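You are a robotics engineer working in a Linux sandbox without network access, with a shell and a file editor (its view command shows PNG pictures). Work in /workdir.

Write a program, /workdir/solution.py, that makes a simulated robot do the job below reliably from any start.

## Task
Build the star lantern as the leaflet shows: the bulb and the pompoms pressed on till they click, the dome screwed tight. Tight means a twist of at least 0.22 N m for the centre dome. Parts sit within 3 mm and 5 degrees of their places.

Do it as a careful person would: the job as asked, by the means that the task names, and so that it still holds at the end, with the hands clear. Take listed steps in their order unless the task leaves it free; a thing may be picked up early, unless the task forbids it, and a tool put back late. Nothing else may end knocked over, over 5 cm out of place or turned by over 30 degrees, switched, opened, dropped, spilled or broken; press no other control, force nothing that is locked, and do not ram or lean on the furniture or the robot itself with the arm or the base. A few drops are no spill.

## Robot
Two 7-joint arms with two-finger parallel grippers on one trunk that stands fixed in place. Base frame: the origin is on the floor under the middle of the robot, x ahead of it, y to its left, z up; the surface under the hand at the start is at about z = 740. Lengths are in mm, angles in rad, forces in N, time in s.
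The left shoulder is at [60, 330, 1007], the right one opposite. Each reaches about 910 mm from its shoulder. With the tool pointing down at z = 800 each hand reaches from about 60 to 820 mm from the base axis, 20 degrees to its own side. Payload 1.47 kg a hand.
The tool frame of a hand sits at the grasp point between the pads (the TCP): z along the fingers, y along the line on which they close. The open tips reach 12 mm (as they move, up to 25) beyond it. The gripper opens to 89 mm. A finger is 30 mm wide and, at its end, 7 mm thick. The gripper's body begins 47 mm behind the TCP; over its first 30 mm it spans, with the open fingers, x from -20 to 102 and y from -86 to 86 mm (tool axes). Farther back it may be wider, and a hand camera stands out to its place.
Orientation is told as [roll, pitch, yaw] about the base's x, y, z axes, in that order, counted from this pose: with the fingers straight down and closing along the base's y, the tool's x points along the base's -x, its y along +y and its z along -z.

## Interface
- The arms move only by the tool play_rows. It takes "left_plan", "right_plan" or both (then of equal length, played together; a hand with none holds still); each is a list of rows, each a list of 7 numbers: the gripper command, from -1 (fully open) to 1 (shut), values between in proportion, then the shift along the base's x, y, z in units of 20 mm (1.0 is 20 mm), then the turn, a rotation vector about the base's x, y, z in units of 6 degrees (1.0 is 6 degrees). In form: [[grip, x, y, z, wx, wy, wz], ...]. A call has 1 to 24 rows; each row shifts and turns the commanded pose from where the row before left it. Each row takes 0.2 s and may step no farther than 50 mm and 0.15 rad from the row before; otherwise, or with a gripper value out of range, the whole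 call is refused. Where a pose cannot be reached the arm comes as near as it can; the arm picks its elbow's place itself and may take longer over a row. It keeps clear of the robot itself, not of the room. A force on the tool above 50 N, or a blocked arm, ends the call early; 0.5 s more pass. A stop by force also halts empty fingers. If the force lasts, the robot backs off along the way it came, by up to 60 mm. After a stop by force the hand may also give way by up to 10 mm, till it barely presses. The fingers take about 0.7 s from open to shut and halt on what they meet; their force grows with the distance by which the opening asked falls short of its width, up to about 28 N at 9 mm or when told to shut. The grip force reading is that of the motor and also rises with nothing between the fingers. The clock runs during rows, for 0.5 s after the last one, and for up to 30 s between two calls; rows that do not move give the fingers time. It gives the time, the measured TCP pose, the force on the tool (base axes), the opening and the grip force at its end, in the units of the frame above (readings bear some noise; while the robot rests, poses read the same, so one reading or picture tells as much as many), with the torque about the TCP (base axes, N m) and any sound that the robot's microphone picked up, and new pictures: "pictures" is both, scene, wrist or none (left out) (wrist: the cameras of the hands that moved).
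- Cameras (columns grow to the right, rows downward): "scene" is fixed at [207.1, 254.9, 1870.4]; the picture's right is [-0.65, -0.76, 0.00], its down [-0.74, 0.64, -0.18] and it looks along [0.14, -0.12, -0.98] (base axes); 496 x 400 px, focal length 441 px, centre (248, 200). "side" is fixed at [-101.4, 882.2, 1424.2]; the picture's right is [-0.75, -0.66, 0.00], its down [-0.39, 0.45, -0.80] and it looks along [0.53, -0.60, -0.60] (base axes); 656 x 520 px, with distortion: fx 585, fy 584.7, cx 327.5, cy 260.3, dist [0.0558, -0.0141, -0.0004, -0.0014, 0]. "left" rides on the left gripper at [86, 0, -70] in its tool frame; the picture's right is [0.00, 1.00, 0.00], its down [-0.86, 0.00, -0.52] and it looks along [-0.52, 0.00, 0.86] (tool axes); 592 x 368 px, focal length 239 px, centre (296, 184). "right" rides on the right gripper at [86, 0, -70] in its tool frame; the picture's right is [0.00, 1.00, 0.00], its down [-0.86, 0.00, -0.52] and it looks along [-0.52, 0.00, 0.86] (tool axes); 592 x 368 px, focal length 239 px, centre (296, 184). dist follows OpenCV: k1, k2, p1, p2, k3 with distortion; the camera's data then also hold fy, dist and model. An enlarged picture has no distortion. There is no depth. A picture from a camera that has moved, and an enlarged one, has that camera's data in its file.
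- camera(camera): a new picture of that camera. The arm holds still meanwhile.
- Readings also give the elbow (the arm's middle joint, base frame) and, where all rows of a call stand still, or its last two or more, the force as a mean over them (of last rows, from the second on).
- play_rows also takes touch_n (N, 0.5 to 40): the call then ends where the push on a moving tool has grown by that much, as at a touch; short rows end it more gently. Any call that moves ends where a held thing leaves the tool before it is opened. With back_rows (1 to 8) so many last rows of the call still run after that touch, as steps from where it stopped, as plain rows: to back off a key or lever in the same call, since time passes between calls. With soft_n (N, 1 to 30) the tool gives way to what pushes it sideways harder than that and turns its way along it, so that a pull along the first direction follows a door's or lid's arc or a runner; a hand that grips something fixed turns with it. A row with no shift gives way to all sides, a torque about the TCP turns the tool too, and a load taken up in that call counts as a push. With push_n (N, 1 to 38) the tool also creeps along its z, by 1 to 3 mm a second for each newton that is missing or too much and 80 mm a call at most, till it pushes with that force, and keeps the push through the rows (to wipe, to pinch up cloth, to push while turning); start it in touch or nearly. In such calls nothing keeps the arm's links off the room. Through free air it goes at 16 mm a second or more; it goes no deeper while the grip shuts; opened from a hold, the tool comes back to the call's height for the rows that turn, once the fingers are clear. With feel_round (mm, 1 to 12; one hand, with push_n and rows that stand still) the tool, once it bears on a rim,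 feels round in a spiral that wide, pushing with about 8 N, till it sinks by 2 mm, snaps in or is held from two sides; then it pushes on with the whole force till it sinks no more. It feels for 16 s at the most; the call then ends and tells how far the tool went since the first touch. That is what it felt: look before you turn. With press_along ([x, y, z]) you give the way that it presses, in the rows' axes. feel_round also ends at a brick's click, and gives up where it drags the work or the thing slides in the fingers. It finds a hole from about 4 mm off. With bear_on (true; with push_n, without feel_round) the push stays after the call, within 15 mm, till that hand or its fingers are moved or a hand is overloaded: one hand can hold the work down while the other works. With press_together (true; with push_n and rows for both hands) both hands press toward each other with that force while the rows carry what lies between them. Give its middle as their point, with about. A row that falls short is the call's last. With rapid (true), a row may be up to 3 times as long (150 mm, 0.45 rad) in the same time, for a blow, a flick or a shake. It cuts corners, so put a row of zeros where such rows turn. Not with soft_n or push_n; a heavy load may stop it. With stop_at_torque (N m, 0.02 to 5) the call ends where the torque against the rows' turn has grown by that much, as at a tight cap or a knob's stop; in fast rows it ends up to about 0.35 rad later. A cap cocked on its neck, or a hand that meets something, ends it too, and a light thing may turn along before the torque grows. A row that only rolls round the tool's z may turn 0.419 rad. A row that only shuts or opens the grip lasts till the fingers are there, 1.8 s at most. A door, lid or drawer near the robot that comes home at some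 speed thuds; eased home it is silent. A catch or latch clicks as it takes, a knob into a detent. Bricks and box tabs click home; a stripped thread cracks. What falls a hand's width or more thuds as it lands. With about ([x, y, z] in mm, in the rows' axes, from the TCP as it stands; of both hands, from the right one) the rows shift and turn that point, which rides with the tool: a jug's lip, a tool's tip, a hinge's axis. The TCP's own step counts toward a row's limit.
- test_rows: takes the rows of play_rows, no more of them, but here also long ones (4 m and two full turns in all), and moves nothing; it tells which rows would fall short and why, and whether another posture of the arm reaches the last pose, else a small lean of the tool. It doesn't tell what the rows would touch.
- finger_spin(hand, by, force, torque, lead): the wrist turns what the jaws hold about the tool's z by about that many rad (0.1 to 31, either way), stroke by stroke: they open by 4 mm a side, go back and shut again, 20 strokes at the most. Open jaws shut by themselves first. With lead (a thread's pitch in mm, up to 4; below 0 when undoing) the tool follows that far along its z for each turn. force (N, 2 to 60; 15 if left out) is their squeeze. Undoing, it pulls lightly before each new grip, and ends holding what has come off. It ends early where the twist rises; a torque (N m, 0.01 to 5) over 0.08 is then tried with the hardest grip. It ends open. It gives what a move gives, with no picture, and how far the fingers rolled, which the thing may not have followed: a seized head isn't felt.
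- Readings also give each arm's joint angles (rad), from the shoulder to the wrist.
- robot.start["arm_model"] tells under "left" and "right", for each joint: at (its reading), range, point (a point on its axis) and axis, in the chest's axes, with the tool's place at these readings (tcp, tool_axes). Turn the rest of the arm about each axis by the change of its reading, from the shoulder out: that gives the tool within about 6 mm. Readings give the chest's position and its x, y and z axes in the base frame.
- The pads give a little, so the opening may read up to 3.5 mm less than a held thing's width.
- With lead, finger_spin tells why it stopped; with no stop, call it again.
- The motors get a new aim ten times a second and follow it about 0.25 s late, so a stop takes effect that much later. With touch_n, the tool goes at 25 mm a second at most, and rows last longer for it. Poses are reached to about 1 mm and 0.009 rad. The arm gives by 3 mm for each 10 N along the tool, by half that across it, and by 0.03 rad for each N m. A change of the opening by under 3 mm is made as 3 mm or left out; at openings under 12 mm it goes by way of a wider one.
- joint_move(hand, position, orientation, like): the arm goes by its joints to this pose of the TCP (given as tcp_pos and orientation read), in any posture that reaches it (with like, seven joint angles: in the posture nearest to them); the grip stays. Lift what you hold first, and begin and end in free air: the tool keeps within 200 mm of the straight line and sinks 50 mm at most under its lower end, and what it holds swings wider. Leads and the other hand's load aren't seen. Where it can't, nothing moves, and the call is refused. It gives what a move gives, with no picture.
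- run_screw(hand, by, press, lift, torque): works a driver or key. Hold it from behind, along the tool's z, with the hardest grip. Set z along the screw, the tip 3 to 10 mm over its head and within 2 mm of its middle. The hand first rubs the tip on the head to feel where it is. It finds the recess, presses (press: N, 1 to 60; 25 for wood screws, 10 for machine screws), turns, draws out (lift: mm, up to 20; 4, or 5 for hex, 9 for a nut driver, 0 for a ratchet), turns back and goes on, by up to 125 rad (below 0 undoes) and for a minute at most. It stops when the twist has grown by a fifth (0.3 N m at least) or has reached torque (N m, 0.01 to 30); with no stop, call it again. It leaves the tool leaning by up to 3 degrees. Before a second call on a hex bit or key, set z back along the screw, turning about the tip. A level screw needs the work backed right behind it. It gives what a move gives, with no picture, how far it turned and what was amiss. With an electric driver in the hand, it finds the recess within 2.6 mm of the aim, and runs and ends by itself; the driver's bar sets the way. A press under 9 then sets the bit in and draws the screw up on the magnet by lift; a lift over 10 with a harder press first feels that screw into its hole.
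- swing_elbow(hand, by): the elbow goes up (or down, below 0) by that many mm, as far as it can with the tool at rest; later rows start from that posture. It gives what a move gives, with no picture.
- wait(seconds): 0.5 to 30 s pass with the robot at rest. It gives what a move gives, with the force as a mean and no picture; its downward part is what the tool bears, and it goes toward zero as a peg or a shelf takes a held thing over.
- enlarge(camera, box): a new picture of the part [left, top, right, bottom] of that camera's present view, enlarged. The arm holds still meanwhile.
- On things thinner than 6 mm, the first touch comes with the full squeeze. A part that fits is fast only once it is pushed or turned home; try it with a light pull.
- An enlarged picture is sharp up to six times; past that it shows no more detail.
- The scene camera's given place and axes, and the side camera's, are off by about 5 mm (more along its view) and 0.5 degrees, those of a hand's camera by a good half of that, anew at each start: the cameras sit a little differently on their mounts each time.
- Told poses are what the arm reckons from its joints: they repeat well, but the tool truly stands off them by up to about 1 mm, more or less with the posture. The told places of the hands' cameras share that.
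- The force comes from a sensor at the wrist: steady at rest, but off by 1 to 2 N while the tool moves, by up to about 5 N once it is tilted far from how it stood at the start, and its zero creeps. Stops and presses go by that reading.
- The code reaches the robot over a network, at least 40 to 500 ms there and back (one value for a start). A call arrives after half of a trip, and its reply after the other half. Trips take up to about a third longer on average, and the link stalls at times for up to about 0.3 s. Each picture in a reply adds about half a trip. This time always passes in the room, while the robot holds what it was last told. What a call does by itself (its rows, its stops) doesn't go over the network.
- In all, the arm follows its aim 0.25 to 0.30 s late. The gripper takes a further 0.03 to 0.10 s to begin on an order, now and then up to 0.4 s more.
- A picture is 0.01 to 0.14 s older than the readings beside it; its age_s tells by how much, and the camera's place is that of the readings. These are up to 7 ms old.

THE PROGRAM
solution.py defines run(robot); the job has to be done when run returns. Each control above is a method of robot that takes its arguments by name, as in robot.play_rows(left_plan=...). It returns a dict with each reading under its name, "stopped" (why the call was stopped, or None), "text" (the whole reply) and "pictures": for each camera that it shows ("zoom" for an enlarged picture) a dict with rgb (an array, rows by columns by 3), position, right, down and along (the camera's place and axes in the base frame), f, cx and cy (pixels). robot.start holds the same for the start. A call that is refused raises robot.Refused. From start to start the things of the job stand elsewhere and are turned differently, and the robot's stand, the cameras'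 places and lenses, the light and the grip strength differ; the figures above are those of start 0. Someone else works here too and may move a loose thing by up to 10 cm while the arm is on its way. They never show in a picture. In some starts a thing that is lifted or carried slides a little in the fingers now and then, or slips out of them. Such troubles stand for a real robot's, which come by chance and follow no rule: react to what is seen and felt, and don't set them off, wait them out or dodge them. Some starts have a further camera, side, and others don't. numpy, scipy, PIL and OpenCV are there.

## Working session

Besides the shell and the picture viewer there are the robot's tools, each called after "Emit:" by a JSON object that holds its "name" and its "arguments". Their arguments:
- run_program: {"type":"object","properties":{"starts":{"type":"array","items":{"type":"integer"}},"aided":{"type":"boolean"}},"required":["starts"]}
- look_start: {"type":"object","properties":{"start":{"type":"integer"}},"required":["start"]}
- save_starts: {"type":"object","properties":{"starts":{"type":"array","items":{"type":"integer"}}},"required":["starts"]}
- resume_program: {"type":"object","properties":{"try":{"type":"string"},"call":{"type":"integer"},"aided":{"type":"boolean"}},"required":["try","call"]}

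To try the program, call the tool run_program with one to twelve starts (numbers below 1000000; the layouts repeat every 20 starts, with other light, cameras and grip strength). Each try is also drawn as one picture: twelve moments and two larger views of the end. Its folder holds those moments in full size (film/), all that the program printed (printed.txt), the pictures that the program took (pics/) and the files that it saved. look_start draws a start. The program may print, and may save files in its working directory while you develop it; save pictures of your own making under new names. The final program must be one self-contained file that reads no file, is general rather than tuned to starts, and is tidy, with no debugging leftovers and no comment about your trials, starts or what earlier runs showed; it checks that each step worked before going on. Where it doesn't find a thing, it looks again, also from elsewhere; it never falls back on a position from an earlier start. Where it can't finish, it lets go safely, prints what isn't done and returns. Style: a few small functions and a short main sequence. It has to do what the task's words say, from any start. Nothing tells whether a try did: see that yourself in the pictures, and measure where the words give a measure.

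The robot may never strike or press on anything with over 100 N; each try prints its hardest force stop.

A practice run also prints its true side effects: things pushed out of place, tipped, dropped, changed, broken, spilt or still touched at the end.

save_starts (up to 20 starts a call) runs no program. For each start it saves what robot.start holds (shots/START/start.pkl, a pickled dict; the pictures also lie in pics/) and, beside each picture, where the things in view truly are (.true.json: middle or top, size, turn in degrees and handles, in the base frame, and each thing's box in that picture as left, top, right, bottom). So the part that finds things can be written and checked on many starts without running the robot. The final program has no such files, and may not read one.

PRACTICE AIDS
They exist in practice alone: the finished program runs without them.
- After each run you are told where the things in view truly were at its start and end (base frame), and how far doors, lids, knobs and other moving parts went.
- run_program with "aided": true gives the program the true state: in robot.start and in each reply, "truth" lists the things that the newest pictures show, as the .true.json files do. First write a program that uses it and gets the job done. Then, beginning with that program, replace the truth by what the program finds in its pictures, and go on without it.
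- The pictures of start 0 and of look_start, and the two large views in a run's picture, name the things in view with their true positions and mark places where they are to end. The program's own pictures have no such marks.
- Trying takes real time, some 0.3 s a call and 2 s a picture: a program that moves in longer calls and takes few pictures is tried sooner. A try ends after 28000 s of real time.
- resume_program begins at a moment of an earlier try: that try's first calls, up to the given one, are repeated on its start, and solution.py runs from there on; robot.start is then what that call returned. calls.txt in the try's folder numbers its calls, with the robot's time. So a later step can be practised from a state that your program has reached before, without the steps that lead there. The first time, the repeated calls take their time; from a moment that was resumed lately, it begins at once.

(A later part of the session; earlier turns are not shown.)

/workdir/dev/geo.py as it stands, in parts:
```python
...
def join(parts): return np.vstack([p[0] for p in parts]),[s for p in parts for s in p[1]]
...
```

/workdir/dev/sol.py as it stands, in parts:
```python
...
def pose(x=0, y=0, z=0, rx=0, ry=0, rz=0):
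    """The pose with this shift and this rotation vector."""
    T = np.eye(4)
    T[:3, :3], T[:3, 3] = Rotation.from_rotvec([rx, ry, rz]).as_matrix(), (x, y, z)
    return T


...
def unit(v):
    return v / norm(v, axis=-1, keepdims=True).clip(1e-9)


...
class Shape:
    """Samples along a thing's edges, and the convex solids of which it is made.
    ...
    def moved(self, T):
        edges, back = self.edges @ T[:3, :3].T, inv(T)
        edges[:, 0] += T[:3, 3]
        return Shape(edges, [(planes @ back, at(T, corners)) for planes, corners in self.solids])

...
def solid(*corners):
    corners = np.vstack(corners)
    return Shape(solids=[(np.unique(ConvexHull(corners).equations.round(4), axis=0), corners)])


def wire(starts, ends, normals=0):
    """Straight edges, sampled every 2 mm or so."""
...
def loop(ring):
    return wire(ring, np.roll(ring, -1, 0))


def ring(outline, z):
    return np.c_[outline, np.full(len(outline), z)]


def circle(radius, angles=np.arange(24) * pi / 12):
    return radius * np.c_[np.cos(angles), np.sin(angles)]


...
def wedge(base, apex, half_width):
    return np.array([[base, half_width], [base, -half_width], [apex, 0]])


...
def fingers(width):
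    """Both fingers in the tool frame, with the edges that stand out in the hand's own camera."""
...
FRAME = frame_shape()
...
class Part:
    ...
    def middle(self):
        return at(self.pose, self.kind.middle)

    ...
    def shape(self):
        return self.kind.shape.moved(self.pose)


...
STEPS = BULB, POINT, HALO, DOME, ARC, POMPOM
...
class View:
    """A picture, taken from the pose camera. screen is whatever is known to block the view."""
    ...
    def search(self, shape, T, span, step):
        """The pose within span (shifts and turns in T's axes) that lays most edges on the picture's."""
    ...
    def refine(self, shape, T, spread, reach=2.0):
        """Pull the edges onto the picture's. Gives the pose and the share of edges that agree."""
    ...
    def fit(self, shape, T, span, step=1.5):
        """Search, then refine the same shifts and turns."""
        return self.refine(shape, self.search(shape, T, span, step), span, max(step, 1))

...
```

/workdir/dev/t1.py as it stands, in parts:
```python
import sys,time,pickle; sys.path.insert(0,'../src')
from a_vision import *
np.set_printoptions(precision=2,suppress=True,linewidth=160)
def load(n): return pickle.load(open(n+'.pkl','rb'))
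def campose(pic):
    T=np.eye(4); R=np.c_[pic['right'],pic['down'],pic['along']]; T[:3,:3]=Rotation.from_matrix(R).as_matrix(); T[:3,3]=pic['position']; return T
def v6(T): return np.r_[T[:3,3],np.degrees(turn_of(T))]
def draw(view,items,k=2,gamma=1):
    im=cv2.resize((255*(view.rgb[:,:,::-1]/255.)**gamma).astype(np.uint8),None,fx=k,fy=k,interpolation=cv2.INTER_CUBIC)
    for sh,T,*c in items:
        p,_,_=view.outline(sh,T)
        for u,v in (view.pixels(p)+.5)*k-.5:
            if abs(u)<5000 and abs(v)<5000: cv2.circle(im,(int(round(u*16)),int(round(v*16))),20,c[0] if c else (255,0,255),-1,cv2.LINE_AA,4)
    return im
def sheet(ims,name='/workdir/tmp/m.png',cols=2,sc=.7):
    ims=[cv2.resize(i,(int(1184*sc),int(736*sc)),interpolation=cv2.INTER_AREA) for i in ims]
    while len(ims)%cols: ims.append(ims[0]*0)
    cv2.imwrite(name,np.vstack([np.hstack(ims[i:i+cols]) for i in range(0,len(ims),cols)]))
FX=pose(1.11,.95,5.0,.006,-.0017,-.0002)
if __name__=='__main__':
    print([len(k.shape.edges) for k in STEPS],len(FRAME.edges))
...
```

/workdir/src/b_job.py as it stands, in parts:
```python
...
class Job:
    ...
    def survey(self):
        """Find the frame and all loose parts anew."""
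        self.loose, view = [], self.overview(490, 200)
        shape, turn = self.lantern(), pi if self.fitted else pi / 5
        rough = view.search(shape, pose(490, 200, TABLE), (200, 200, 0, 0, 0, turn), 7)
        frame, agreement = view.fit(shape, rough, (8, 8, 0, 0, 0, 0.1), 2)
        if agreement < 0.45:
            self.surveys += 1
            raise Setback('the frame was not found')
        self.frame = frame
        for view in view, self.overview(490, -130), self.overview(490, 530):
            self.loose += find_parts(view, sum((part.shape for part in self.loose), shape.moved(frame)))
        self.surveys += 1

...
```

```bash
cd /workdir/runs/014_start0 && grep -v ' go ' log.txt | grep -v picture | cut -c1-330 | head -90; grep -A40 'PLAN dome' log.txt | grep ' go ' | cut -c1-250
```

```text
[4]   fit calibrate fingers [ 3.48 -0.97 -4.93 -0.   -0.    0.  ] q 0.95
[6]   fit survey frame [491.67 227.43 740.     0.    -0.     1.05] q 0.61
[10]   fit calibrate fingers [-2.98 -1.67  4.04 -0.   -0.    0.  ] q 0.99
[15] SURVEY [('ring ', 586, -61, 752), ('ring ', 419, -47, 752), ('ring ', 530, -56, 752), ('ring ', 474, -58, 752), ('ring ', 362, -43, 748), ('pompo', 581, -190, 756), ('pompo', 522, -185, 756), ('pompo', 465, -180, 756), ('pompo', 348, -171, 756), ('pompo', 407, -176, 756), ('halo ', 557, 586, 751), ('star ', 356, 445, 757), 
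[15] SETBACK no bulb was found
[17]   fit survey frame [489.73 222.35 740.    -0.     0.     1.02] q 0.63
[23] SURVEY [('star ', 456, 532, 757), ('star ', 352, 441, 757), ('dome', 554, 457, 767)]
[23] SETBACK no bulb was found
[26]   fit survey frame [494.55 226.73 740.     0.    -0.     1.06] q 0.69
[33] SURVEY [('ring ', 532, -47, 752), ('ring ', 587, -58, 752), ('dome', 559, 462, 768), ('bulb', 446, 445, 760), ('ring ', 474, -50, 752), ('ring ', 417, -53, 752), ('pompo', 350, -169, 756), ('pompo', 408, -174, 756), ('pompo', 466, -178, 756), ('pompo', 524, -182, 756), ('pompo', 582, -187, 756), ('halo ', 560, 584, 751), ('
[33] PLAN bulb left [445.84 445.11 760.35] -> seat [ 0.    0.   63.35] t 88.4
[35]   fit pick bulb [443.84 442.39 744.    -0.    -0.    -0.  ] q 0.77
[41]   fit see_hold bulb [-2.16  0.04  5.   -0.    1.88  0.  ] q 0.76
[41]   fit track_frame frame [492.19 225.1  740.     0.    -0.     1.  ] q 0.63
[45]    HEARD  snap
[48]   fit track_frame frame [492.85 224.3  740.    -0.    -0.     1.01] q 0.67
[48]   fit check bulb [ 0.05  0.04  0.39 -0.51 -0.44 -0.  ] q 0.8
[48] PLAN star point left [460.81 619.32 757.2 ] -> seat [23.39 71.99 18.2 ] t 118.4
[51]   fit pick star point [424.42 616.99 744.     0.     0.     3.42] q 0.73
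[58]   fit see_hold star point [-0.23  0.29 -1.02 -0.   -1.25  0.12] q 0.87
[58]   fit track_frame frame [492.1  224.94 740.    -0.    -0.     1.07] q 0.66
[63]   fit track_frame frame [491.35 224.53 740.    -0.    -0.     0.97] q 0.55
[63]   fit check star point [-0.71  0.68 -0.05  3.18  0.27  0.05] q 0.8
[63] PLAN star point left [360.96 616.56 757.2 ] -> seat [75.7  0.  18.2] t 146.1
[66]   fit pick star point [324.38 622.62 744.     0.     0.    -8.25] q 0.74
[73]   fit see_hold star point [ 1.21  0.31  0.13 -0.04 -0.93  0.91] q 0.9
[73]   fit track_frame frame [492.27 224.4  740.    -0.    -0.     1.09] q 0.66
[78]   fit track_frame frame [492.06 224.74 740.     0.    -0.     1.02] q 0.59
[78]   fit check star point [-0.18  0.89 -2.68  1.14 -1.58  0.05] q 0.74
[78] PLAN star point left [459.04 532.04 757.2 ] -> seat [-61.24  44.5   18.2 ] t 175.6
[81]   fit pick star point [422.7  527.47 744.     0.    -0.     7.79] q 0.65
[88]   fit see_hold star point [ 2.4   0.16 -0.48 -0.   -1.22  1.32] q 0.82
[88]   fit track_frame frame [491.84 224.19 740.     0.    -0.     1.13] q 0.68
[93]   fit track_frame frame [490.79 224.43 740.     0.    -0.     1.07] q 0.61
[93]   fit check star point [ 0.38  1.88 -1.9   2.7  -2.29 -1.1 ] q 0.77
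[93] PLAN star point left [360.16 531.76 757.2 ] -> seat [ 23.39 -71.99  18.2 ] t 201.1
[96]   fit pick star point [322.92 533.35 744.     0.    -0.    -4.38] q 0.57
[103]   fit see_hold star point [ 1.02  0.34  1.58  0.03 -3.88  1.74] q 0.86
[103]   fit track_frame frame [491.73 224.6  740.     0.    -0.     1.1 ] q 0.72
[108]   fit track_frame frame [491.88 224.93 740.     0.    -0.     1.09] q 0.64
[108]   fit check star point [-1.15 -0.07  0.54 -1.45  2.38  1.  ] q 0.79
[108] PLAN star point left [357.65 444.49 757.2 ] -> seat [-61.24 -44.5   18.2 ] t 229.2
[111]   fit pick star point [320.42 444.67 744.    -0.     0.    -1.03] q 0.77
[119]   fit see_hold star point [-0.61  0.46  1.96 -0.   -0.08  0.27] q 0.8
[119]   fit track_frame frame [491.8  224.61 740.     0.    -0.     1.09] q 0.73
[124]   fit track_frame frame [491.18 223.53 740.     0.    -0.     1.11] q 0.64
[124]   fit check star point [ 0.16  1.37 -1.53  2.34 -4.55 -1.77] q 0.78
[124] PLAN halo disc left [560.03 583.54 751.1 ] -> seat [ 0.   0.  38.8] t 258.6
[127]   fit pick halo disc [557.95 581.   744.    -0.    -0.    -0.  ] q 0.82
[133]   fit see_hold halo disc [ 2.66 -0.08  0.03  0.    0.29  0.  ] q 0.85
[133]   fit track_frame frame [490.84 223.52 740.     0.    -0.     1.16] q 0.62
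[139]   fit track_frame frame [490.69 224.05 740.     0.    -0.     0.95] q 0.63
[139]   fit check halo disc [ 0.21  0.01 -0.45 -0.22 -0.12 -0.  ] q 0.84
[139] PLAN dome left [558.95 461.76 767.5 ] -> seat [ 0.   0.  69.3] t 286.5
[142]   fit pick dome [555.93 455.88 744.    -0.    -0.    -0.  ] q 0.81
[148]   fit see_hold dome [ 1.01 -0.03  0.6   0.    0.58  0.  ] q 0.78
[148]   fit track_frame frame [491.31 224.5  740.    -0.    -0.     0.87] q 0.64
[168] SETBACK the dome did not come tight
[173]   fit survey frame [496.09 222.67 740.     0.     0.    70.57] q 0.42
[173] SETBACK the frame was not found
[173] Traceback (most recent call last):
  File "solution.py", line 740, in run
    job.move_one(kind)
    ~~~~~~~~~~~~^^^^^^
  File "solution.py", line 680, in move_one
    screw_tight(arm)
    ~~~~~~~~~~~^^^^^
  File "solution.py", line 730, in screw_tight
    raise Setback('the dome did not come tight')
<run_path>.Setback: the dome did not come tight

During handling of the above exception, another exception occurred:

Traceback (most recent call last):
  File "solution.py", line 804, in run
    try: _run(_Robot(robot))
         ~~~~^^^^^^^^^^^^^^^
  File "solution.py", line 747, in run
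    job.survey()
    ~~~~~~~~~~^^
  File "solution.py", line 773, in g
    r = f(*a, **k)
  File "solution.py", line 546, in survey
    raise Setback('the frame was not found')
<run_path>.Setback: the frame was not found

[173] END cpu 37 sim 374.4
[140]    go l  at [491.6 222.3 875.2] wr 315 err [-0.9   0.1   0.2  -0.05 -0.03  0.  ] F [0.1, 0.1, -0.3] Tz -0.02 w 71.5 q [0.1 0.  0.1 2.3 0.  0.8 2.3] 
[141]    go l  at [558.2 461.8 859.6] wr 285 err [-0.75  0.04 -0.4   0.09 -0.15  0.01] F [0.6, 0.0, -0.8] Tz -0.01 w 71.5 q [-0.1  0.3 -0.1  2.   0.   0.8  1.8] 
[143]    go l  at [555.3 455.9 854.4] wr 286 err [-0.63  0.02 -0.6   0.3  -0.29  0.01] F [-0.1, 0.1, -0.3] Tz 0.0 w 71.5 q [-0.1  0.3 -0.1  2.   0.   0.8  1.8] 
[144]    go l {'touch_n': 6} at [554.4 455.3 780.9] wr 286 err [-1.53 -0.58 -0.1   0.24 -0.19  0.01] F [0.1, 0.0, 0.1] Tz -0.01 w 71.5 q [-0.1  0.4 -0.1  2.1  0.1  0.6  1.8] 
[146]    go l  at [554.8 455.9 866.5] wr 286 err [-1.13  0.02  0.7   0.19 -0.09  0.07] F [-0.1, 0.5, -0.5] Tz -0.01 w 47.2 q [-0.1  0.3 -0.1  2.   0.   0.9  1.8] 
[147]    go l  at [490.5 223.8 866.2] wr 315 err [-0.19 -0.25  0.4   0.19 -0.09  0.49] F [0.4, 0.2, -0.5] Tz -0.02 w 47.2 q [ 0.2  0.1  0.1  2.3 -0.   0.8  2.4] 
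[149]    go l  at [490.3 223.7 865.6] wr 315 err [-1.01 -0.8  -0.2   0.22 -0.14  0.46] F [0.3, 0.1, -0.4] Tz -0.02 w 47.2 q [ 0.2  0.1  0.1  2.3 -0.   0.8  2.4] 
[150]    go l {'touch_n': 4} at [490.7 223.8 828.9] wr 315 err [-0.61 -0.7   9.1   0.29 -0.03  0.51] F [0.2, 0.1, -0.3] Tz -0.01 w 47.2 q [ 0.2  0.1  0.1  2.3 -0.   0.7  2.4] stopped in row 21 (left hand): the force on the tool changed
[152]    go l {'turn_step': 0.14, 'push_n': 6, 'stop_at_torque': 0.07} at [492.7 223.6 826.9] wr 70 err [ 2.   -0.2  -2.   -0.13  0.06  0.17] F [-0.5, 0.7, 7.0] Tz 0.02 w 47.2 q [-0.1  0.2  0.4  2.3 -0.1  0.7 -1.8] 
[155]    go l  at [491.3 224.1 823.2] wr 330 err [ 0.6   0.3  -3.7  -0.21  0.11 -0.27] F [0.2, 0.0, -0.3] Tz -0.01 w 57.3 q [ 0.3  0.1 -0.   2.3  0.   0.7  2.6] 
[158]    go l {'turn_step': 0.14, 'push_n': 6, 'stop_at_torque': 0.07} at [491.4 223.3 821.1] wr 70 err [ 0.1  -0.8  -2.1  -0.02  0.01  0.23] F [-2.1, 0.2, 5.4] Tz 0.02 w 48.0 q [-0.1  0.2  0.4  2.3 -0.1  0.7 -1.8] 
[161]    go l  at [490.6 224.  818.1] wr 330 err [-0.7  -0.1  -3.    0.04 -0.12  0.19] F [-0.1, 0.3, -0.5] Tz -0.02 w 57.9 q [ 0.3  0.2 -0.1  2.3  0.   0.7  2.6] 
[164]    go l {'turn_step': 0.14, 'push_n': 6, 'stop_at_torque': 0.07} at [491.7 222.5 816.5] wr 108 err [ 1.1  -1.5  -1.6  -0.24  0.27 38.25] F [-0.7, 0.5, 1.8] Tz 0.0 w 47.2 q [-0.1  0.2  0.3  2.3 -0.1  0.7 -1.2] stopped in row 6 (left hand): the t
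[166]    go l {'turn_step': 0.017, 'push_n': 16, 'stop_at_torque': 0.32} at [494.4 221.9 816.3] wr 108 err [ 2.7  -0.6  -0.2   0.06 -0.16 21.26] F [-0.2, 0.2, -0.1] Tz 0.02 w 47.2 q [-0.1  0.2  0.3  2.3 -0.1  0.7 -1.2] stopped in row 3 (left hand): t
[168]    go l {'turn_step': 0.017, 'push_n': 24, 'stop_at_torque': 0.32} at [498.5 220.5 815.9] wr 108 err [ 4.1  -1.4  -0.4  -0.16 -0.21 21.83] F [0.4, -0.2, 0.1] Tz 0.02 w 47.2 q [-0.1  0.2  0.3  2.3 -0.1  0.7 -1.2] stopped in row 3 (left hand): th
[170]    go l  at [498.7 221.  875.3] wr 108 err [ 0.2   0.5   0.3  -0.11 -0.12  0.12] F [0.2, 0.2, -0.2] Tz -0.02 w 55.2 q [-0.1  0.1  0.3  2.3 -0.   0.8 -1.3] 
[171]    go l  at [ 545.2  157.6 1119.8] wr 162 err [-0.36  0.18 -0.2  -0.2  -0.07  0.08] F [-0.2, -0.4, -0.4] Tz -0.02 w 55.2 q [ 0.   0.2  0.4  1.4 -0.1  1.6 -0.3] 
```

```bash
cd /workdir/dev && sed -i 's/^import sys,time,pickle; sys.path.insert(0,.\.\.\/src.)/import sys,time,pickle,glob/; s/^from a_vision import \*/from sol import */' t1.py && cat > rv.py <<'E'
from t1 import *
KN={k.name:k for k in STEPS}
def rundir(r): return glob.glob(f'/workdir/runs/{r}*')[0] if '_start' not in r else f'/workdir/runs/{r}'
def recs(r):
    d=rundir(r); R=pickle.load(open(d+'/rec.pkl','rb'))['rec']
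    for x in R: x['dir']=d
    return R
def view_of(x):
    pic=dict(x['pic']); pic['rgb']=cv2.imread(f"{x['dir']}/v{x['n']:03d}.png")[:,:,::-1]
    if x['mount'] is None: return View(pic,campose(pic),Shape())
    return View(pic,x['tool']@x['mount'],Shape(solids=fingers(x['width']).moved(x['tool']).solids))
def lantern(x): return sum((KN[n].shape.moved(T) for n,T in x['fitted']),FRAME)
def label(im,t): cv2.putText(im,t,(8,30),0,.9,(0,0,0),5); cv2.putText(im,t,(8,30),0,.9,(0,255,255),2); return im
def show(x,gamma=.7):
    v=view_of(x); items=[]
    for by,name,T,q in x['fits']:
        if name=='fingers': continue
        if name=='frame': items.append((lantern(x),T,(255,255,0)))
        elif by=='see_hold': items.append((KN[name].shape.moved(x['cur'][2]),T))
        elif by=='find_parts': items.append((KN[name].shape.moved(pose(*-KN[name].middle[:2])),T,(255,0,255) if q>.6 else (0,0,255)))
        else: items.append((KN[name].shape,T))
    return label(draw(v,items,gamma=gamma),f"{x['n']} "+' '.join(f'{n[:2]}{q:.2f}' for b,n,T,q in x['fits']))
if __name__=='__main__':
    R={x['n']:x for x in recs(sys.argv[1])}; ns=[int(a) for a in sys.argv[2:]]
    sheet([show(R[n]) for n in ns],cols=2 if len(ns)<7 else 3,sc=.7 if len(ns)<7 else .52)
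E
grep -E 'picture' ../runs/014_start0/log.txt | head -20 | tr '\n' ' '; tail -12 ../runs/014_start0/calls.txt | cut -c1-260; python3 rv.py 014 12 15 20 23 33 173
```

```text
[4]   picture overview [6]   picture overview [10]   picture overview [12]   picture overview [15]   picture overview [17]   picture overview [20]   picture overview [23]   picture overview [26]   picture overview [29]   picture overview [33]   picture overview [35]   picture pick [41]   picture seat [48]   picture check [51]   picture pick [58]   picture seat [63]   picture check [66]   picture pick [73]   picture seat [78]   picture check 162 352.3 s play_rows
163 361.0 s play_rows
164 362.7 s play_rows
165 364.6 s play_rows
166 365.8 s play_rows
167 367.6 s play_rows
168 368.7 s play_rows
169 369.8 s play_rows
170 371.2 s play_rows
171 373.4 s play_rows
172 374.4 s play_rows
173 374.6 s enlarge
```

View /workdir/tmp/m.png

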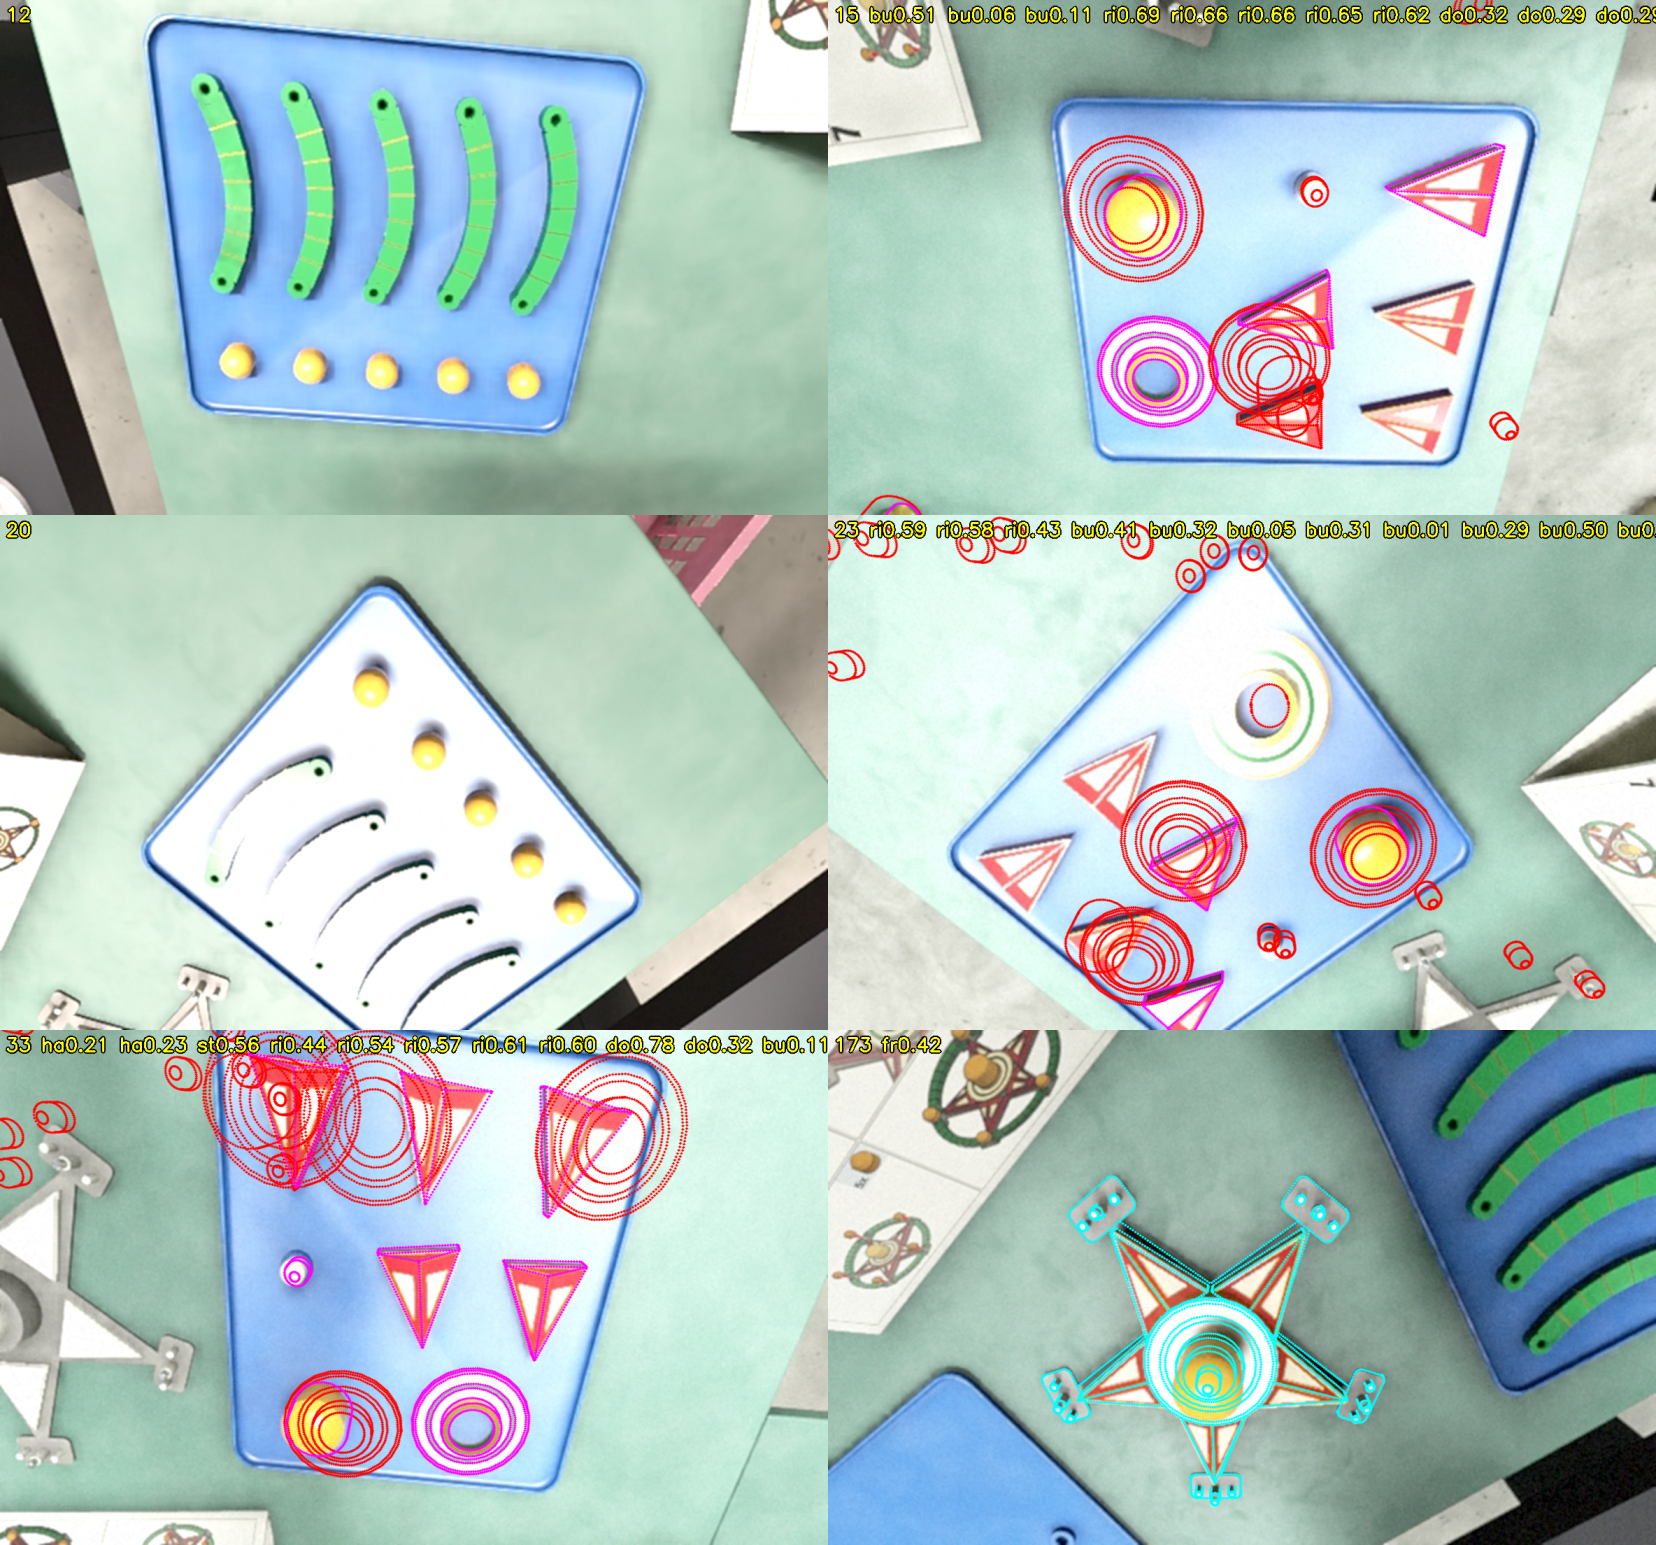

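```bash
cd /workdir/dev && python3 rv.py 014 41 103 133 148 124 96 && python3 - <<'E'
from rv import *
R=recs('014'); D=[]
for x in R:
    if x['mount'] is None or x['side']!='left': continue
    told=campose(x['pic'])@inv(pose(86,0,-70)@np.array([[0,-.856,-.517,0],[1,0,0,0],[0,-.517,.856,0],[0,0,0,1]]))
    a=(x['tool']-x['aim'])[:3,3]; b=(told-x['aim'])[:3,3]
    f=[T for by,n,T,q in x['fits'] if by=='track_frame']
    D.append(np.r_[a,b,f[0][:2,3] if f else [np.nan]*2])
    if f: print(x['n'],x['by'],a,b,'frame',f[0][:2,3],'with told',f[0][:2,3]+(b-a)[:2],'with aim',f[0][:2,3]-a[:2])
D=np.array(D); print(D[:,:6].std(0),D[:,:6].mean(0),(D[:,:3]-D[:,3:6]).std(0))
E
```

```text
41 seat [ 0.25 -1.13  1.8 ] [-0.1  -1.07  1.92] frame [492.19 225.1 ] with told [491.84 225.16] with aim [491.94 226.23]
48 check [-1.1  0.5  0.6] [-1.2   0.74  0.44] frame [492.85 224.3 ] with told [492.76 224.53] with aim [493.95 223.8 ]
58 seat [ 1.03 -0.39 -1.2 ] [ 1.32 -0.52 -1.38] frame [492.1  224.94] with told [492.39 224.82] with aim [491.07 225.34]
63 check [ 0.76 -0.86 -0.3 ] [ 1.64 -0.8   0.12] frame [491.35 224.53] with told [492.22 224.6 ] with aim [490.59 225.4 ]
73 seat [-0.43  2.09  0.1 ] [-0.52  1.78 -0.11] frame [492.27 224.4 ] with told [492.19 224.09] with aim [492.71 222.31]
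78 check [-0.46  1.06  0.3 ] [-0.4   0.96  0.11] frame [492.06 224.74] with told [492.12 224.64] with aim [492.52 223.68]
88 seat [-0.84  0.67  0.1 ] [-0.62  0.97 -0.13] frame [491.84 224.19] with told [492.07 224.49] with aim [492.68 223.52]
93 check [-1.44  0.83  0.  ] [-0.97  0.98  0.07] frame [490.79 224.43] with told [491.26 224.58] with aim [492.23 223.59]
103 seat [-1.93  0.32 -0.4 ] [-1.83  0.2  -0.47] frame [491.73 224.6 ] with told [491.82 224.49] with aim [493.65 224.28]
108 check [-1.6   0.43  0.3 ] [-1.51  0.43  0.33] frame [491.88 224.93] with told [491.97 224.93] with aim [493.48 224.5 ]
119 seat [ 0.21 -1.98 -0.6 ] [ 0.25 -1.75 -0.91] frame [491.8  224.61] with told [491.84 224.84] with aim [491.59 226.59]
124 check [-0.72 -2.15  0.4 ] [-0.73 -1.75  0.36] frame [491.18 223.53] with told [491.17 223.94] with aim [491.9  225.69]
133 seat [ 0.02 -1.43 -0.4 ] [ 0.22 -1.48 -0.54] frame [490.84 223.52] with told [491.04 223.47] with aim [490.82 224.95]
139 check [-1.6  0.1 -0.2] [-1.11  0.59 -0.12] frame [490.69 224.05] with told [491.18 224.55] with aim [492.29 223.95]
148 seat [-0.19 -0.25  0.4 ] [-0.32 -0.76  0.1 ] frame [491.31 224.5 ] with told [491.18 224.  ] with aim [491.5  224.75]
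[0.87 0.96 0.67 0.92 0.93 0.68] [-0.26 -0.14  0.01 -0.12 -0.08 -0.14] [0.31 0.44 0.23]
```

View /workdir/tmp/m.png

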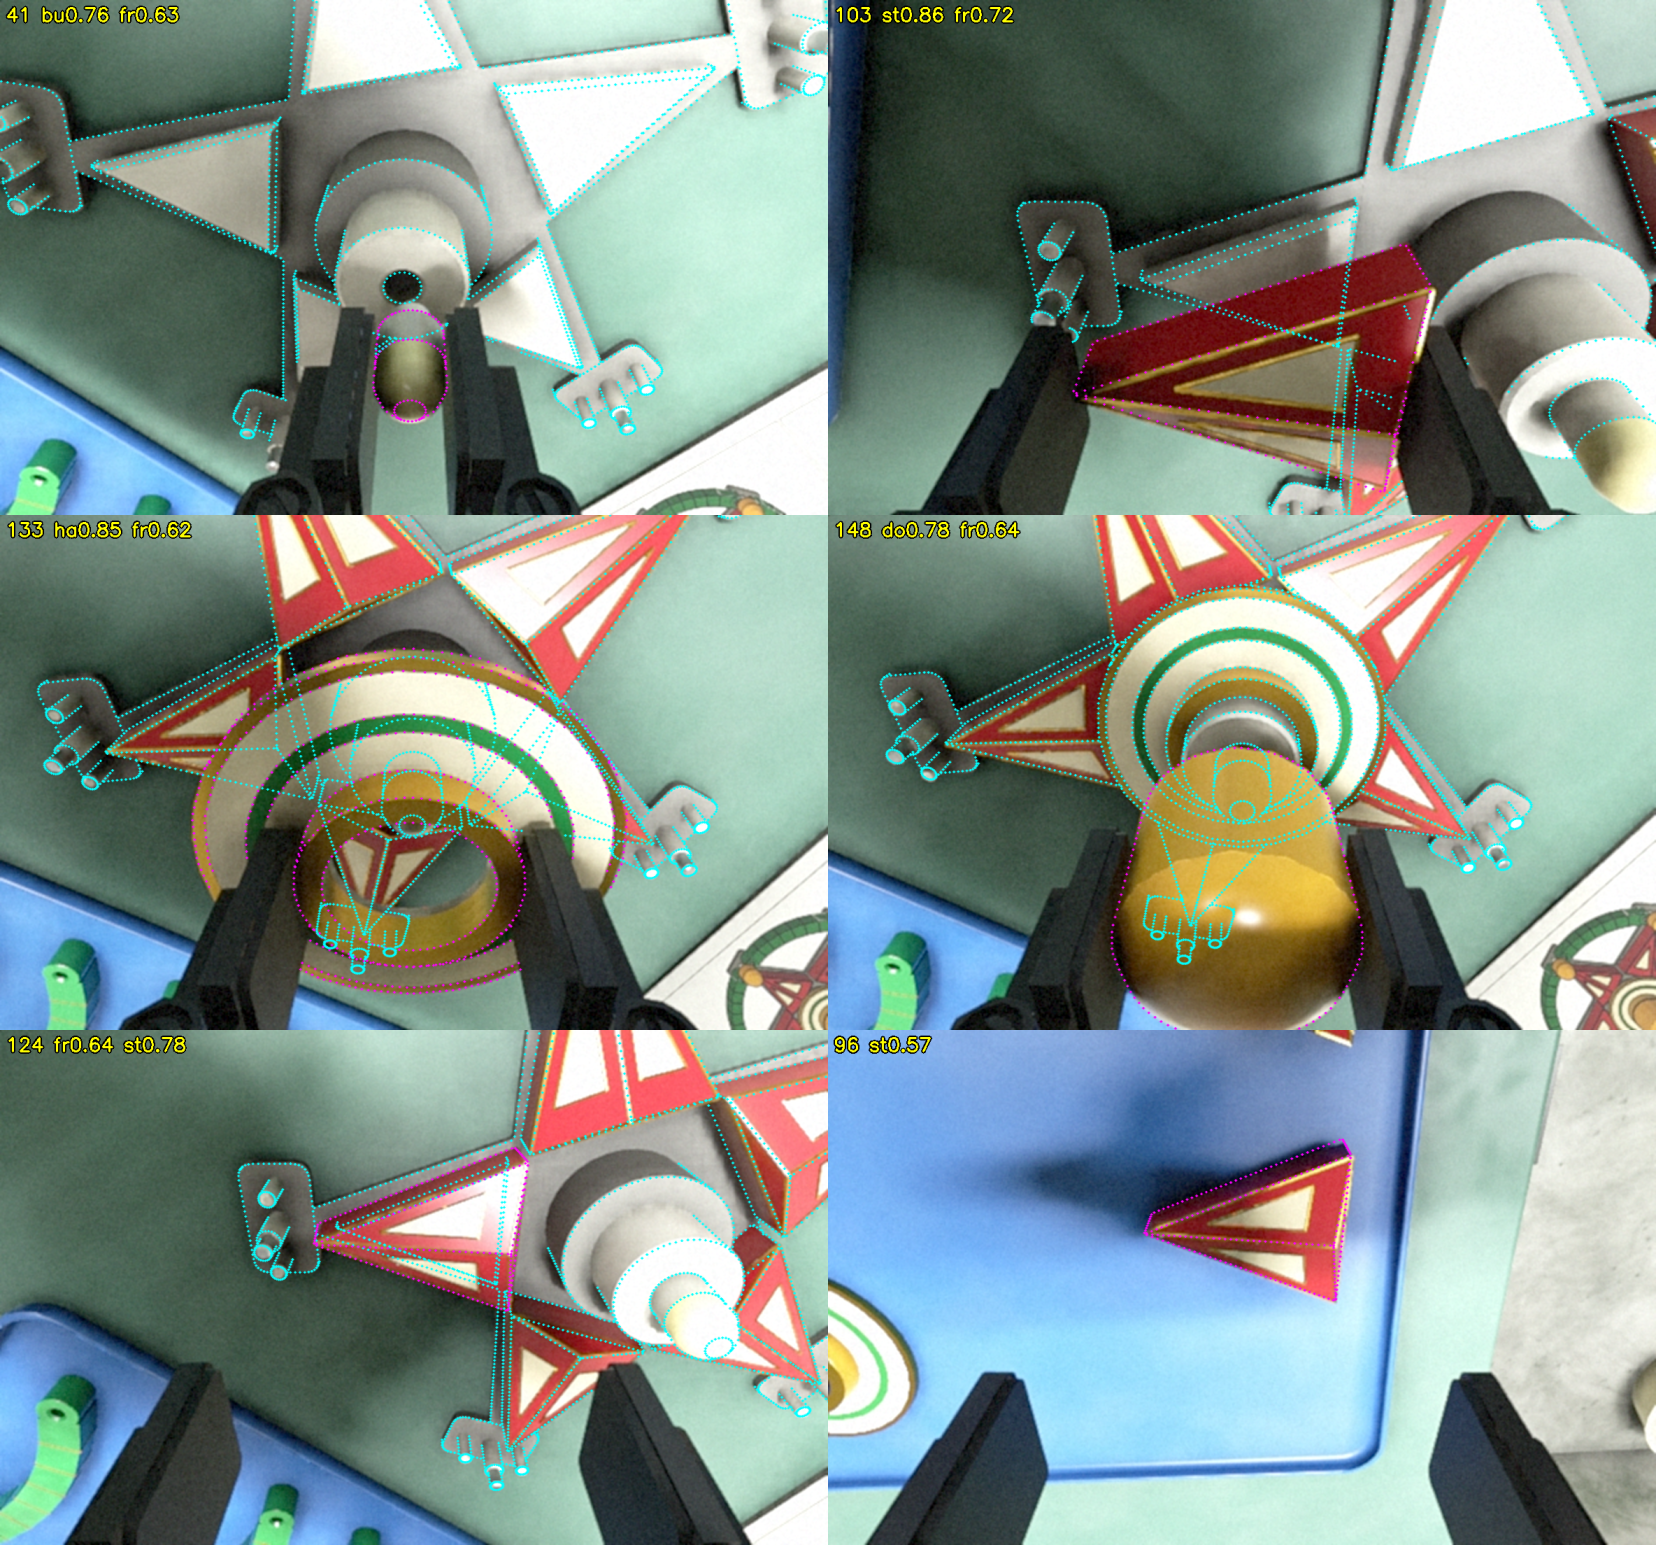

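```bash
cd /workdir/dev && cat > t3.py <<'E'
from t1 import *
def bead(a,b,r):
    z=unit(b-a); x=unit(np.cross(z,[.1,.2,1.])); T=np.eye(4); T[:3]=np.c_[x,np.cross(z,x),z,a]
    n=np.arange(8)*pi/4; L=norm(b-a); c=circle(r,n)
    nr=np.stack([ring(circle(1,n-pi/8),0),ring(circle(1,n+pi/8),0)],1)
    return wire(ring(c,0),ring(c,L),nr).moved(T)
def pt(w=28,l=69,h=17.5,px=4.4,ph=26.4,r=.5,s=.5,dz=0,r2=.4):
    base=wedge(0,l,w); top=ring(base,h); peak=np.array([px,0,ph])
    sh=wire(ring(base,0),top)+loop(ring(base,0))+solid(ring(base,0),top,peak)
    up=np.array([0,0,dz])
    for a,b in zip(top,np.roll(top,1,0)): sh+=bead(a+up,b+up,r)+bead(a+up,peak+up,r)
    for c in top[:2]:
        f=np.array([c,top[2],peak]); f=f.mean(0)+s*(f-f.mean(0))+[0,0,.3]
        for a,b in zip(f,np.roll(f,1,0)): sh+=bead(a,b,r2)
    return sh
if __name__=='__main__':
    from scipy.optimize import minimize
    ns=['003_start0/pt_top_z90','003_start0/pt_side_z80','004_start0/bulb_a_z1']
    V=[]
    for n in ns:
        pic=load('../runs/'+n); V.append(View(pic,campose(pic)@FX,Shape()))
    names=['w','l','h','px','ph','r','s','r2']; p=dict(w=28,l=69,h=17.5,px=4.4,ph=26.4,r=.5,s=.5,r2=.4)
    Ts=[pose(423.3,528.3,744,rz=radians(7))]*3
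    def sc(p,Ts):
        sh=pt(**p); o=[v.refine(sh,T,(1,1,0,0,0,.02),.6) for v,T in zip(V,Ts)]; return np.mean([q for T,q in o]),[T for T,q in o]
    Ts=[v.fit(pt(**p),T,(3,3,0,0,0,.03),.5)[0] for v,T in zip(V,Ts)]
    best,Ts=sc(p,Ts)
    for st in (1,.5,.5,.25,.25,.12):
        for k in names:
            for d in (1,-1):
                for _ in range(4):
                    q=dict(p); q[k]+=d*st*{'s':.04,'r':.15,'r2':.15}.get(k,.6); s,T2=sc(q,Ts)
                    if s>best: best,p,Ts=s,q,T2
                    else: break
        print(round(best,3),{k:round(v,2) for k,v in p.items()})
    print([v6(T) for T in Ts])
    sheet([draw(v,[(pt(**p),T)]) for v,T in list(zip(V,Ts))[1:]],sc=.75)
E
python3 t3.py; python3 - <<'E'
import re,numpy as np
L=[l for l in open('/workdir/runs/014_start0/log.txt') if ' go l' in l]
E=np.array([[float(x) for x in re.search(r'err \[(.*?)\]',l).group(1).split()] for l in L]); P=np.array([[float(x) for x in re.search(r'at \[(.*?)\]',l).group(1).split()] for l in L])
ok=np.array(['push_n' not in l and 'stopped' not in l for l in L]); d=np.diff(P,axis=0); lat=np.hypot(d[:,0],d[:,1]); dz=abs(d[:,2]); o=ok[1:]&ok[:-1]
for nm,m in (('tiny',(lat<8)&(dz<8)),('vertical',(lat<4)&(dz>8)),('big',lat>30)):
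    m=m&o; a=E[:-1][m,:2].ravel(); b=E[1:][m,:2].ravel(); print(nm,m.sum(),a.std().round(2),b.std().round(2),(a-b).std().round(2),np.corrcoef(a,b)[0,1].round(2))
E
```

```text
0.854 {'w': 28, 'l': 69, 'h': 16.9, 'px': 3.8, 'ph': 26.4, 'r': 0.65, 's': 0.5, 'r2': 0.4}
0.854 {'w': 28, 'l': 69, 'h': 16.9, 'px': 3.8, 'ph': 26.7, 'r': 0.65, 's': 0.5, 'r2': 0.4}
0.857 {'w': 28, 'l': 69.3, 'h': 16.9, 'px': 3.5, 'ph': 26.7, 'r': 0.65, 's': 0.5, 'r2': 0.4}
0.863 {'w': 28, 'l': 69.3, 'h': 16.9, 'px': 3.5, 'ph': 26.7, 'r': 0.61, 's': 0.5, 'r2': 0.36}
0.865 {'w': 28, 'l': 69.45, 'h': 16.9, 'px': 3.65, 'ph': 26.7, 'r': 0.61, 's': 0.5, 'r2': 0.36}
0.865 {'w': 28, 'l': 69.45, 'h': 16.9, 'px': 3.65, 'ph': 26.7, 'r': 0.61, 's': 0.5, 'r2': 0.36}
[array([423.55, 528.26, 744.  ,   0.  ,  -0.  ,   6.91]), array([423.23, 528.07, 744.  ,   0.  ,   0.  ,   7.  ]), array([423.86, 529.52, 744.  ,   0.  ,  -0.  ,   7.09])]
tiny 16 1.2 0.99 0.97 0.63
vertical 37 1.03 0.98 0.43 0.91
big 25 0.79 1.03 0.82 0.62
```

```bash
cd /workdir/dev && cat > errs.py <<'E'
import re,sys,glob,numpy as np
np.set_printoptions(precision=1,suppress=True,linewidth=160)
L=[l for r in sys.argv[1:] for f in glob.glob(f'/workdir/runs/{r}*/log.txt') for l in open(f) if ' go l' in l]
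E=np.array([[float(x) for x in re.search(r'err \[(.*?)\]',l).group(1).split()] for l in L]); P=np.array([[float(x) for x in re.search(r'at \[(.*?)\]',l).group(1).split()] for l in L])
ok=np.array(['push_n' not in l and 'stopped' not in l for l in L]); A=P-E[:,:3]; d=np.diff(A,axis=0); lat=np.hypot(d[:,0],d[:,1]); dz=abs(d[:,2]); o=ok[1:]&ok[:-1]
for i in np.flatnonzero((lat<8)&(dz<8)&o): print(L[i+1][:6],'cmd',d[i],'err',E[i,:3],'->',E[i+1,:3],'change',(E[i+1]-E[i])[:3])
for l,e in list(zip(L,E))[20:50]: print(l[:6],l.split('at ')[1][:30],e)
E
python3 errs.py 014
```

```text
[36]   cmd [-2.  -2.7 -5. ] err [ 0.6 -0.9  1.6] -> [ 0.4 -1.2  1.6] change [-0.2 -0.3  0. ]
[42]   cmd [-2.4 -1.6  0. ] err [ 0.2 -1.1  1.8] -> [ 0.6 -1.1  1.9] change [0.4 0.  0.1]
[52]   cmd [-2.  -0.3 -5. ] err [ 1.  -0.4 -1. ] -> [ 1.  -0.8 -0.8] change [ 0.1 -0.3  0.2]
[59]   cmd [-0.8  0.7  0. ] err [ 1.  -0.4 -1.2] -> [ 1.2 -0.6 -0.9] change [ 0.1 -0.2  0.3]
[67]   cmd [-2.4  1.1 -5. ] err [ 2.  -2.  -0.5] -> [-0.6  0.1  0.4] change [-2.7  2.1  0.9]
[74]   cmd [0.9 0.  0. ] err [-0.4  2.1  0.1] -> [-1.4  2.1  0.3] change [-0.9 -0.   0.2]
[82]   cmd [-2.2  0.1 -5. ] err [-0.6  1.2  0.1] -> [-0.9  1.9 -0.4] change [-0.2  0.7 -0.5]
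[89]   cmd [-0.3 -0.7  0. ] err [-0.8  0.7  0.1] -> [-1.2  0.7  0.1] change [-0.4  0.1  0. ]
[97]   cmd [-2.8 -1.1 -5. ] err [-2.2  1.  -0.4] -> [-1.6  0.6  0.3] change [ 0.5 -0.5  0.7]
[104]  cmd [1.  0.2 0. ] err [-1.9  0.3 -0.4] -> [-1.5  0.2 -0.4] change [ 0.4 -0.1  0. ]
[112]  cmd [-2.7 -0.4 -5. ] err [-2.6  0.9  0.2] -> [ 0.7 -0.3 -0.5] change [ 3.3 -1.3 -0.7]
[120]  cmd [-0.1 -0.3  0. ] err [ 0.2 -2.  -0.6] -> [ 0.3 -1.6 -0.3] change [0.1 0.3 0.3]
[128]  cmd [-2.1 -2.5 -5. ] err [ 0.9 -1.5  0.2] -> [-0.3 -1.3  0.3] change [-1.2  0.2  0.1]
[134]  cmd [-0.3 -0.   0. ] err [ 0.  -1.4 -0.4] -> [ 0.6 -1.1 -0.4] change [0.5 0.3 0. ]
[143]  cmd [-3.  -5.9 -5. ] err [-0.8  0.  -0.4] -> [-0.6  0.  -0.6] change [ 0.1 -0.  -0.2]
[149]  cmd [0.6 0.4 0. ] err [-0.2 -0.2  0.4] -> [-1.  -0.8 -0.2] change [-0.8 -0.6 -0.6]
[52]   [459.9 618.3 854.2] wr 58 err  [ 1.  -0.8 -0.8 -0.3 -0.2 -0. ]
[53]   [459.5 618.8 770.5] wr 58 err  [ 0.6 -0.2 -1.  -0.3 -0.1  0.1]
[55]   [459.2 618.2 831.8] wr 58 err  [ 0.3 -0.8 -1.1 -0.4 -0.1  0.1]
[56]   [515.8 295.9 831.5] wr 167 err [ 0.8 -0.8 -1.4  0.4 -0.   0.1]
[57]   [516.  296.3 808.3] wr 167 err [ 1.  -0.4 -1.2  0.4 -0.1 -0. ]
[59]   [515.3 296.8 808.6] wr 167 err [ 1.2 -0.6 -0.9  0.4 -0.1 -0.1]
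[60]   [515.3 296.8 782.4] wr 167 err [ 1.2 -0.6 -0.1  0.4 -0.1 -0.1]
[62]   [514.9 296.5 854.7] wr 167 err [ 0.8 -0.9 -0.3  0.4 -0.1 -0.1]
[64]   [514.8 296.6 874.9] wr 167 err [ 0.7 -0.8 -0.1  0.3 -0.2 -0.1]
[65]   [363.  614.6 859.5] wr 38 err  [ 2.  -2.  -0.5 -0.2 -0.  -0.1]
[67]   [357.9 617.8 855.4] wr 38 err  [-0.6  0.1  0.4 -0.  -0.3  0.1]
[68]   [358.1 618.1 771.1] wr 38 err  [-0.4  0.4 -0.4 -0.  -0.2  0.1]
[70]   [358.8 617.9 856.5] wr 38 err  [ 0.3  0.2  0.2 -0.  -0.2  0.1]
[71]   [566.6 227.7 855.8] wr 102 err [-0.4  1.9 -0.5  0.  -0.2  0. ]
[72]   [566.6 227.9 809.6] wr 102 err [-0.4  2.1  0.1  0.  -0.2  0. ]
[74]   [566.6 227.9 809.8] wr 102 err [-1.4  2.1  0.3  0.  -0.2 -0.1]
[75]   [566.9 228.  783. ] wr 102 err [-1.1  2.2  0.5  0.  -0.2 -0.1]
[77]   [567.5 226.9 855.3] wr 102 err [-0.5  1.1  0.3  0.  -0.2 -0.1]
[79]   [567.3 227.1 875.5] wr 102 err [-0.7  1.3  0.5  0.  -0.2 -0.1]
[80]   [458.4 533.2 860.1] wr 71 err  [-0.6  1.2  0.1 -0.   0.   0.1]
[82]   [456.  534.  854.6] wr 71 err  [-0.9  1.9 -0.4  0.1  0.1  0.3]
[83]   [456.4 533.3 770.8] wr 71 err  [-0.5  1.1 -0.7  0.1  0.1  0.3]
[85]   [455.7 533.3 832.9] wr 71 err  [-1.2  1.1  0.   0.1  0.1  0.3]
[86]   [428.9 268.5 832.7] wr 244 err [-1.1  0.4 -0.2 -0.1  0.1 -0.1]
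[87]   [429.2 268.8 809.6] wr 244 err [-0.8  0.7  0.1 -0.   0.2 -0.2]
[89]   [428.5 268.2 809.6] wr 245 err [-1.2  0.7  0.1 -0.   0.2  0.2]
[90]   [429.1 267.9 782.9] wr 245 err [-0.6  0.4  0.4  0.   0.2  0.2]
[92]   [428.3 268.3 855. ] wr 245 err [-1.4  0.8  0.  -0.   0.2  0.2]
[94]   [429.2 268.1 875.6] wr 245 err [-0.5  0.6  0.6 -0.   0.2  0.2]
[95]   [358.  532.8 859.6] wr 51 err  [-2.2  1.  -0.4  0.1 -0.4  0.2]
```

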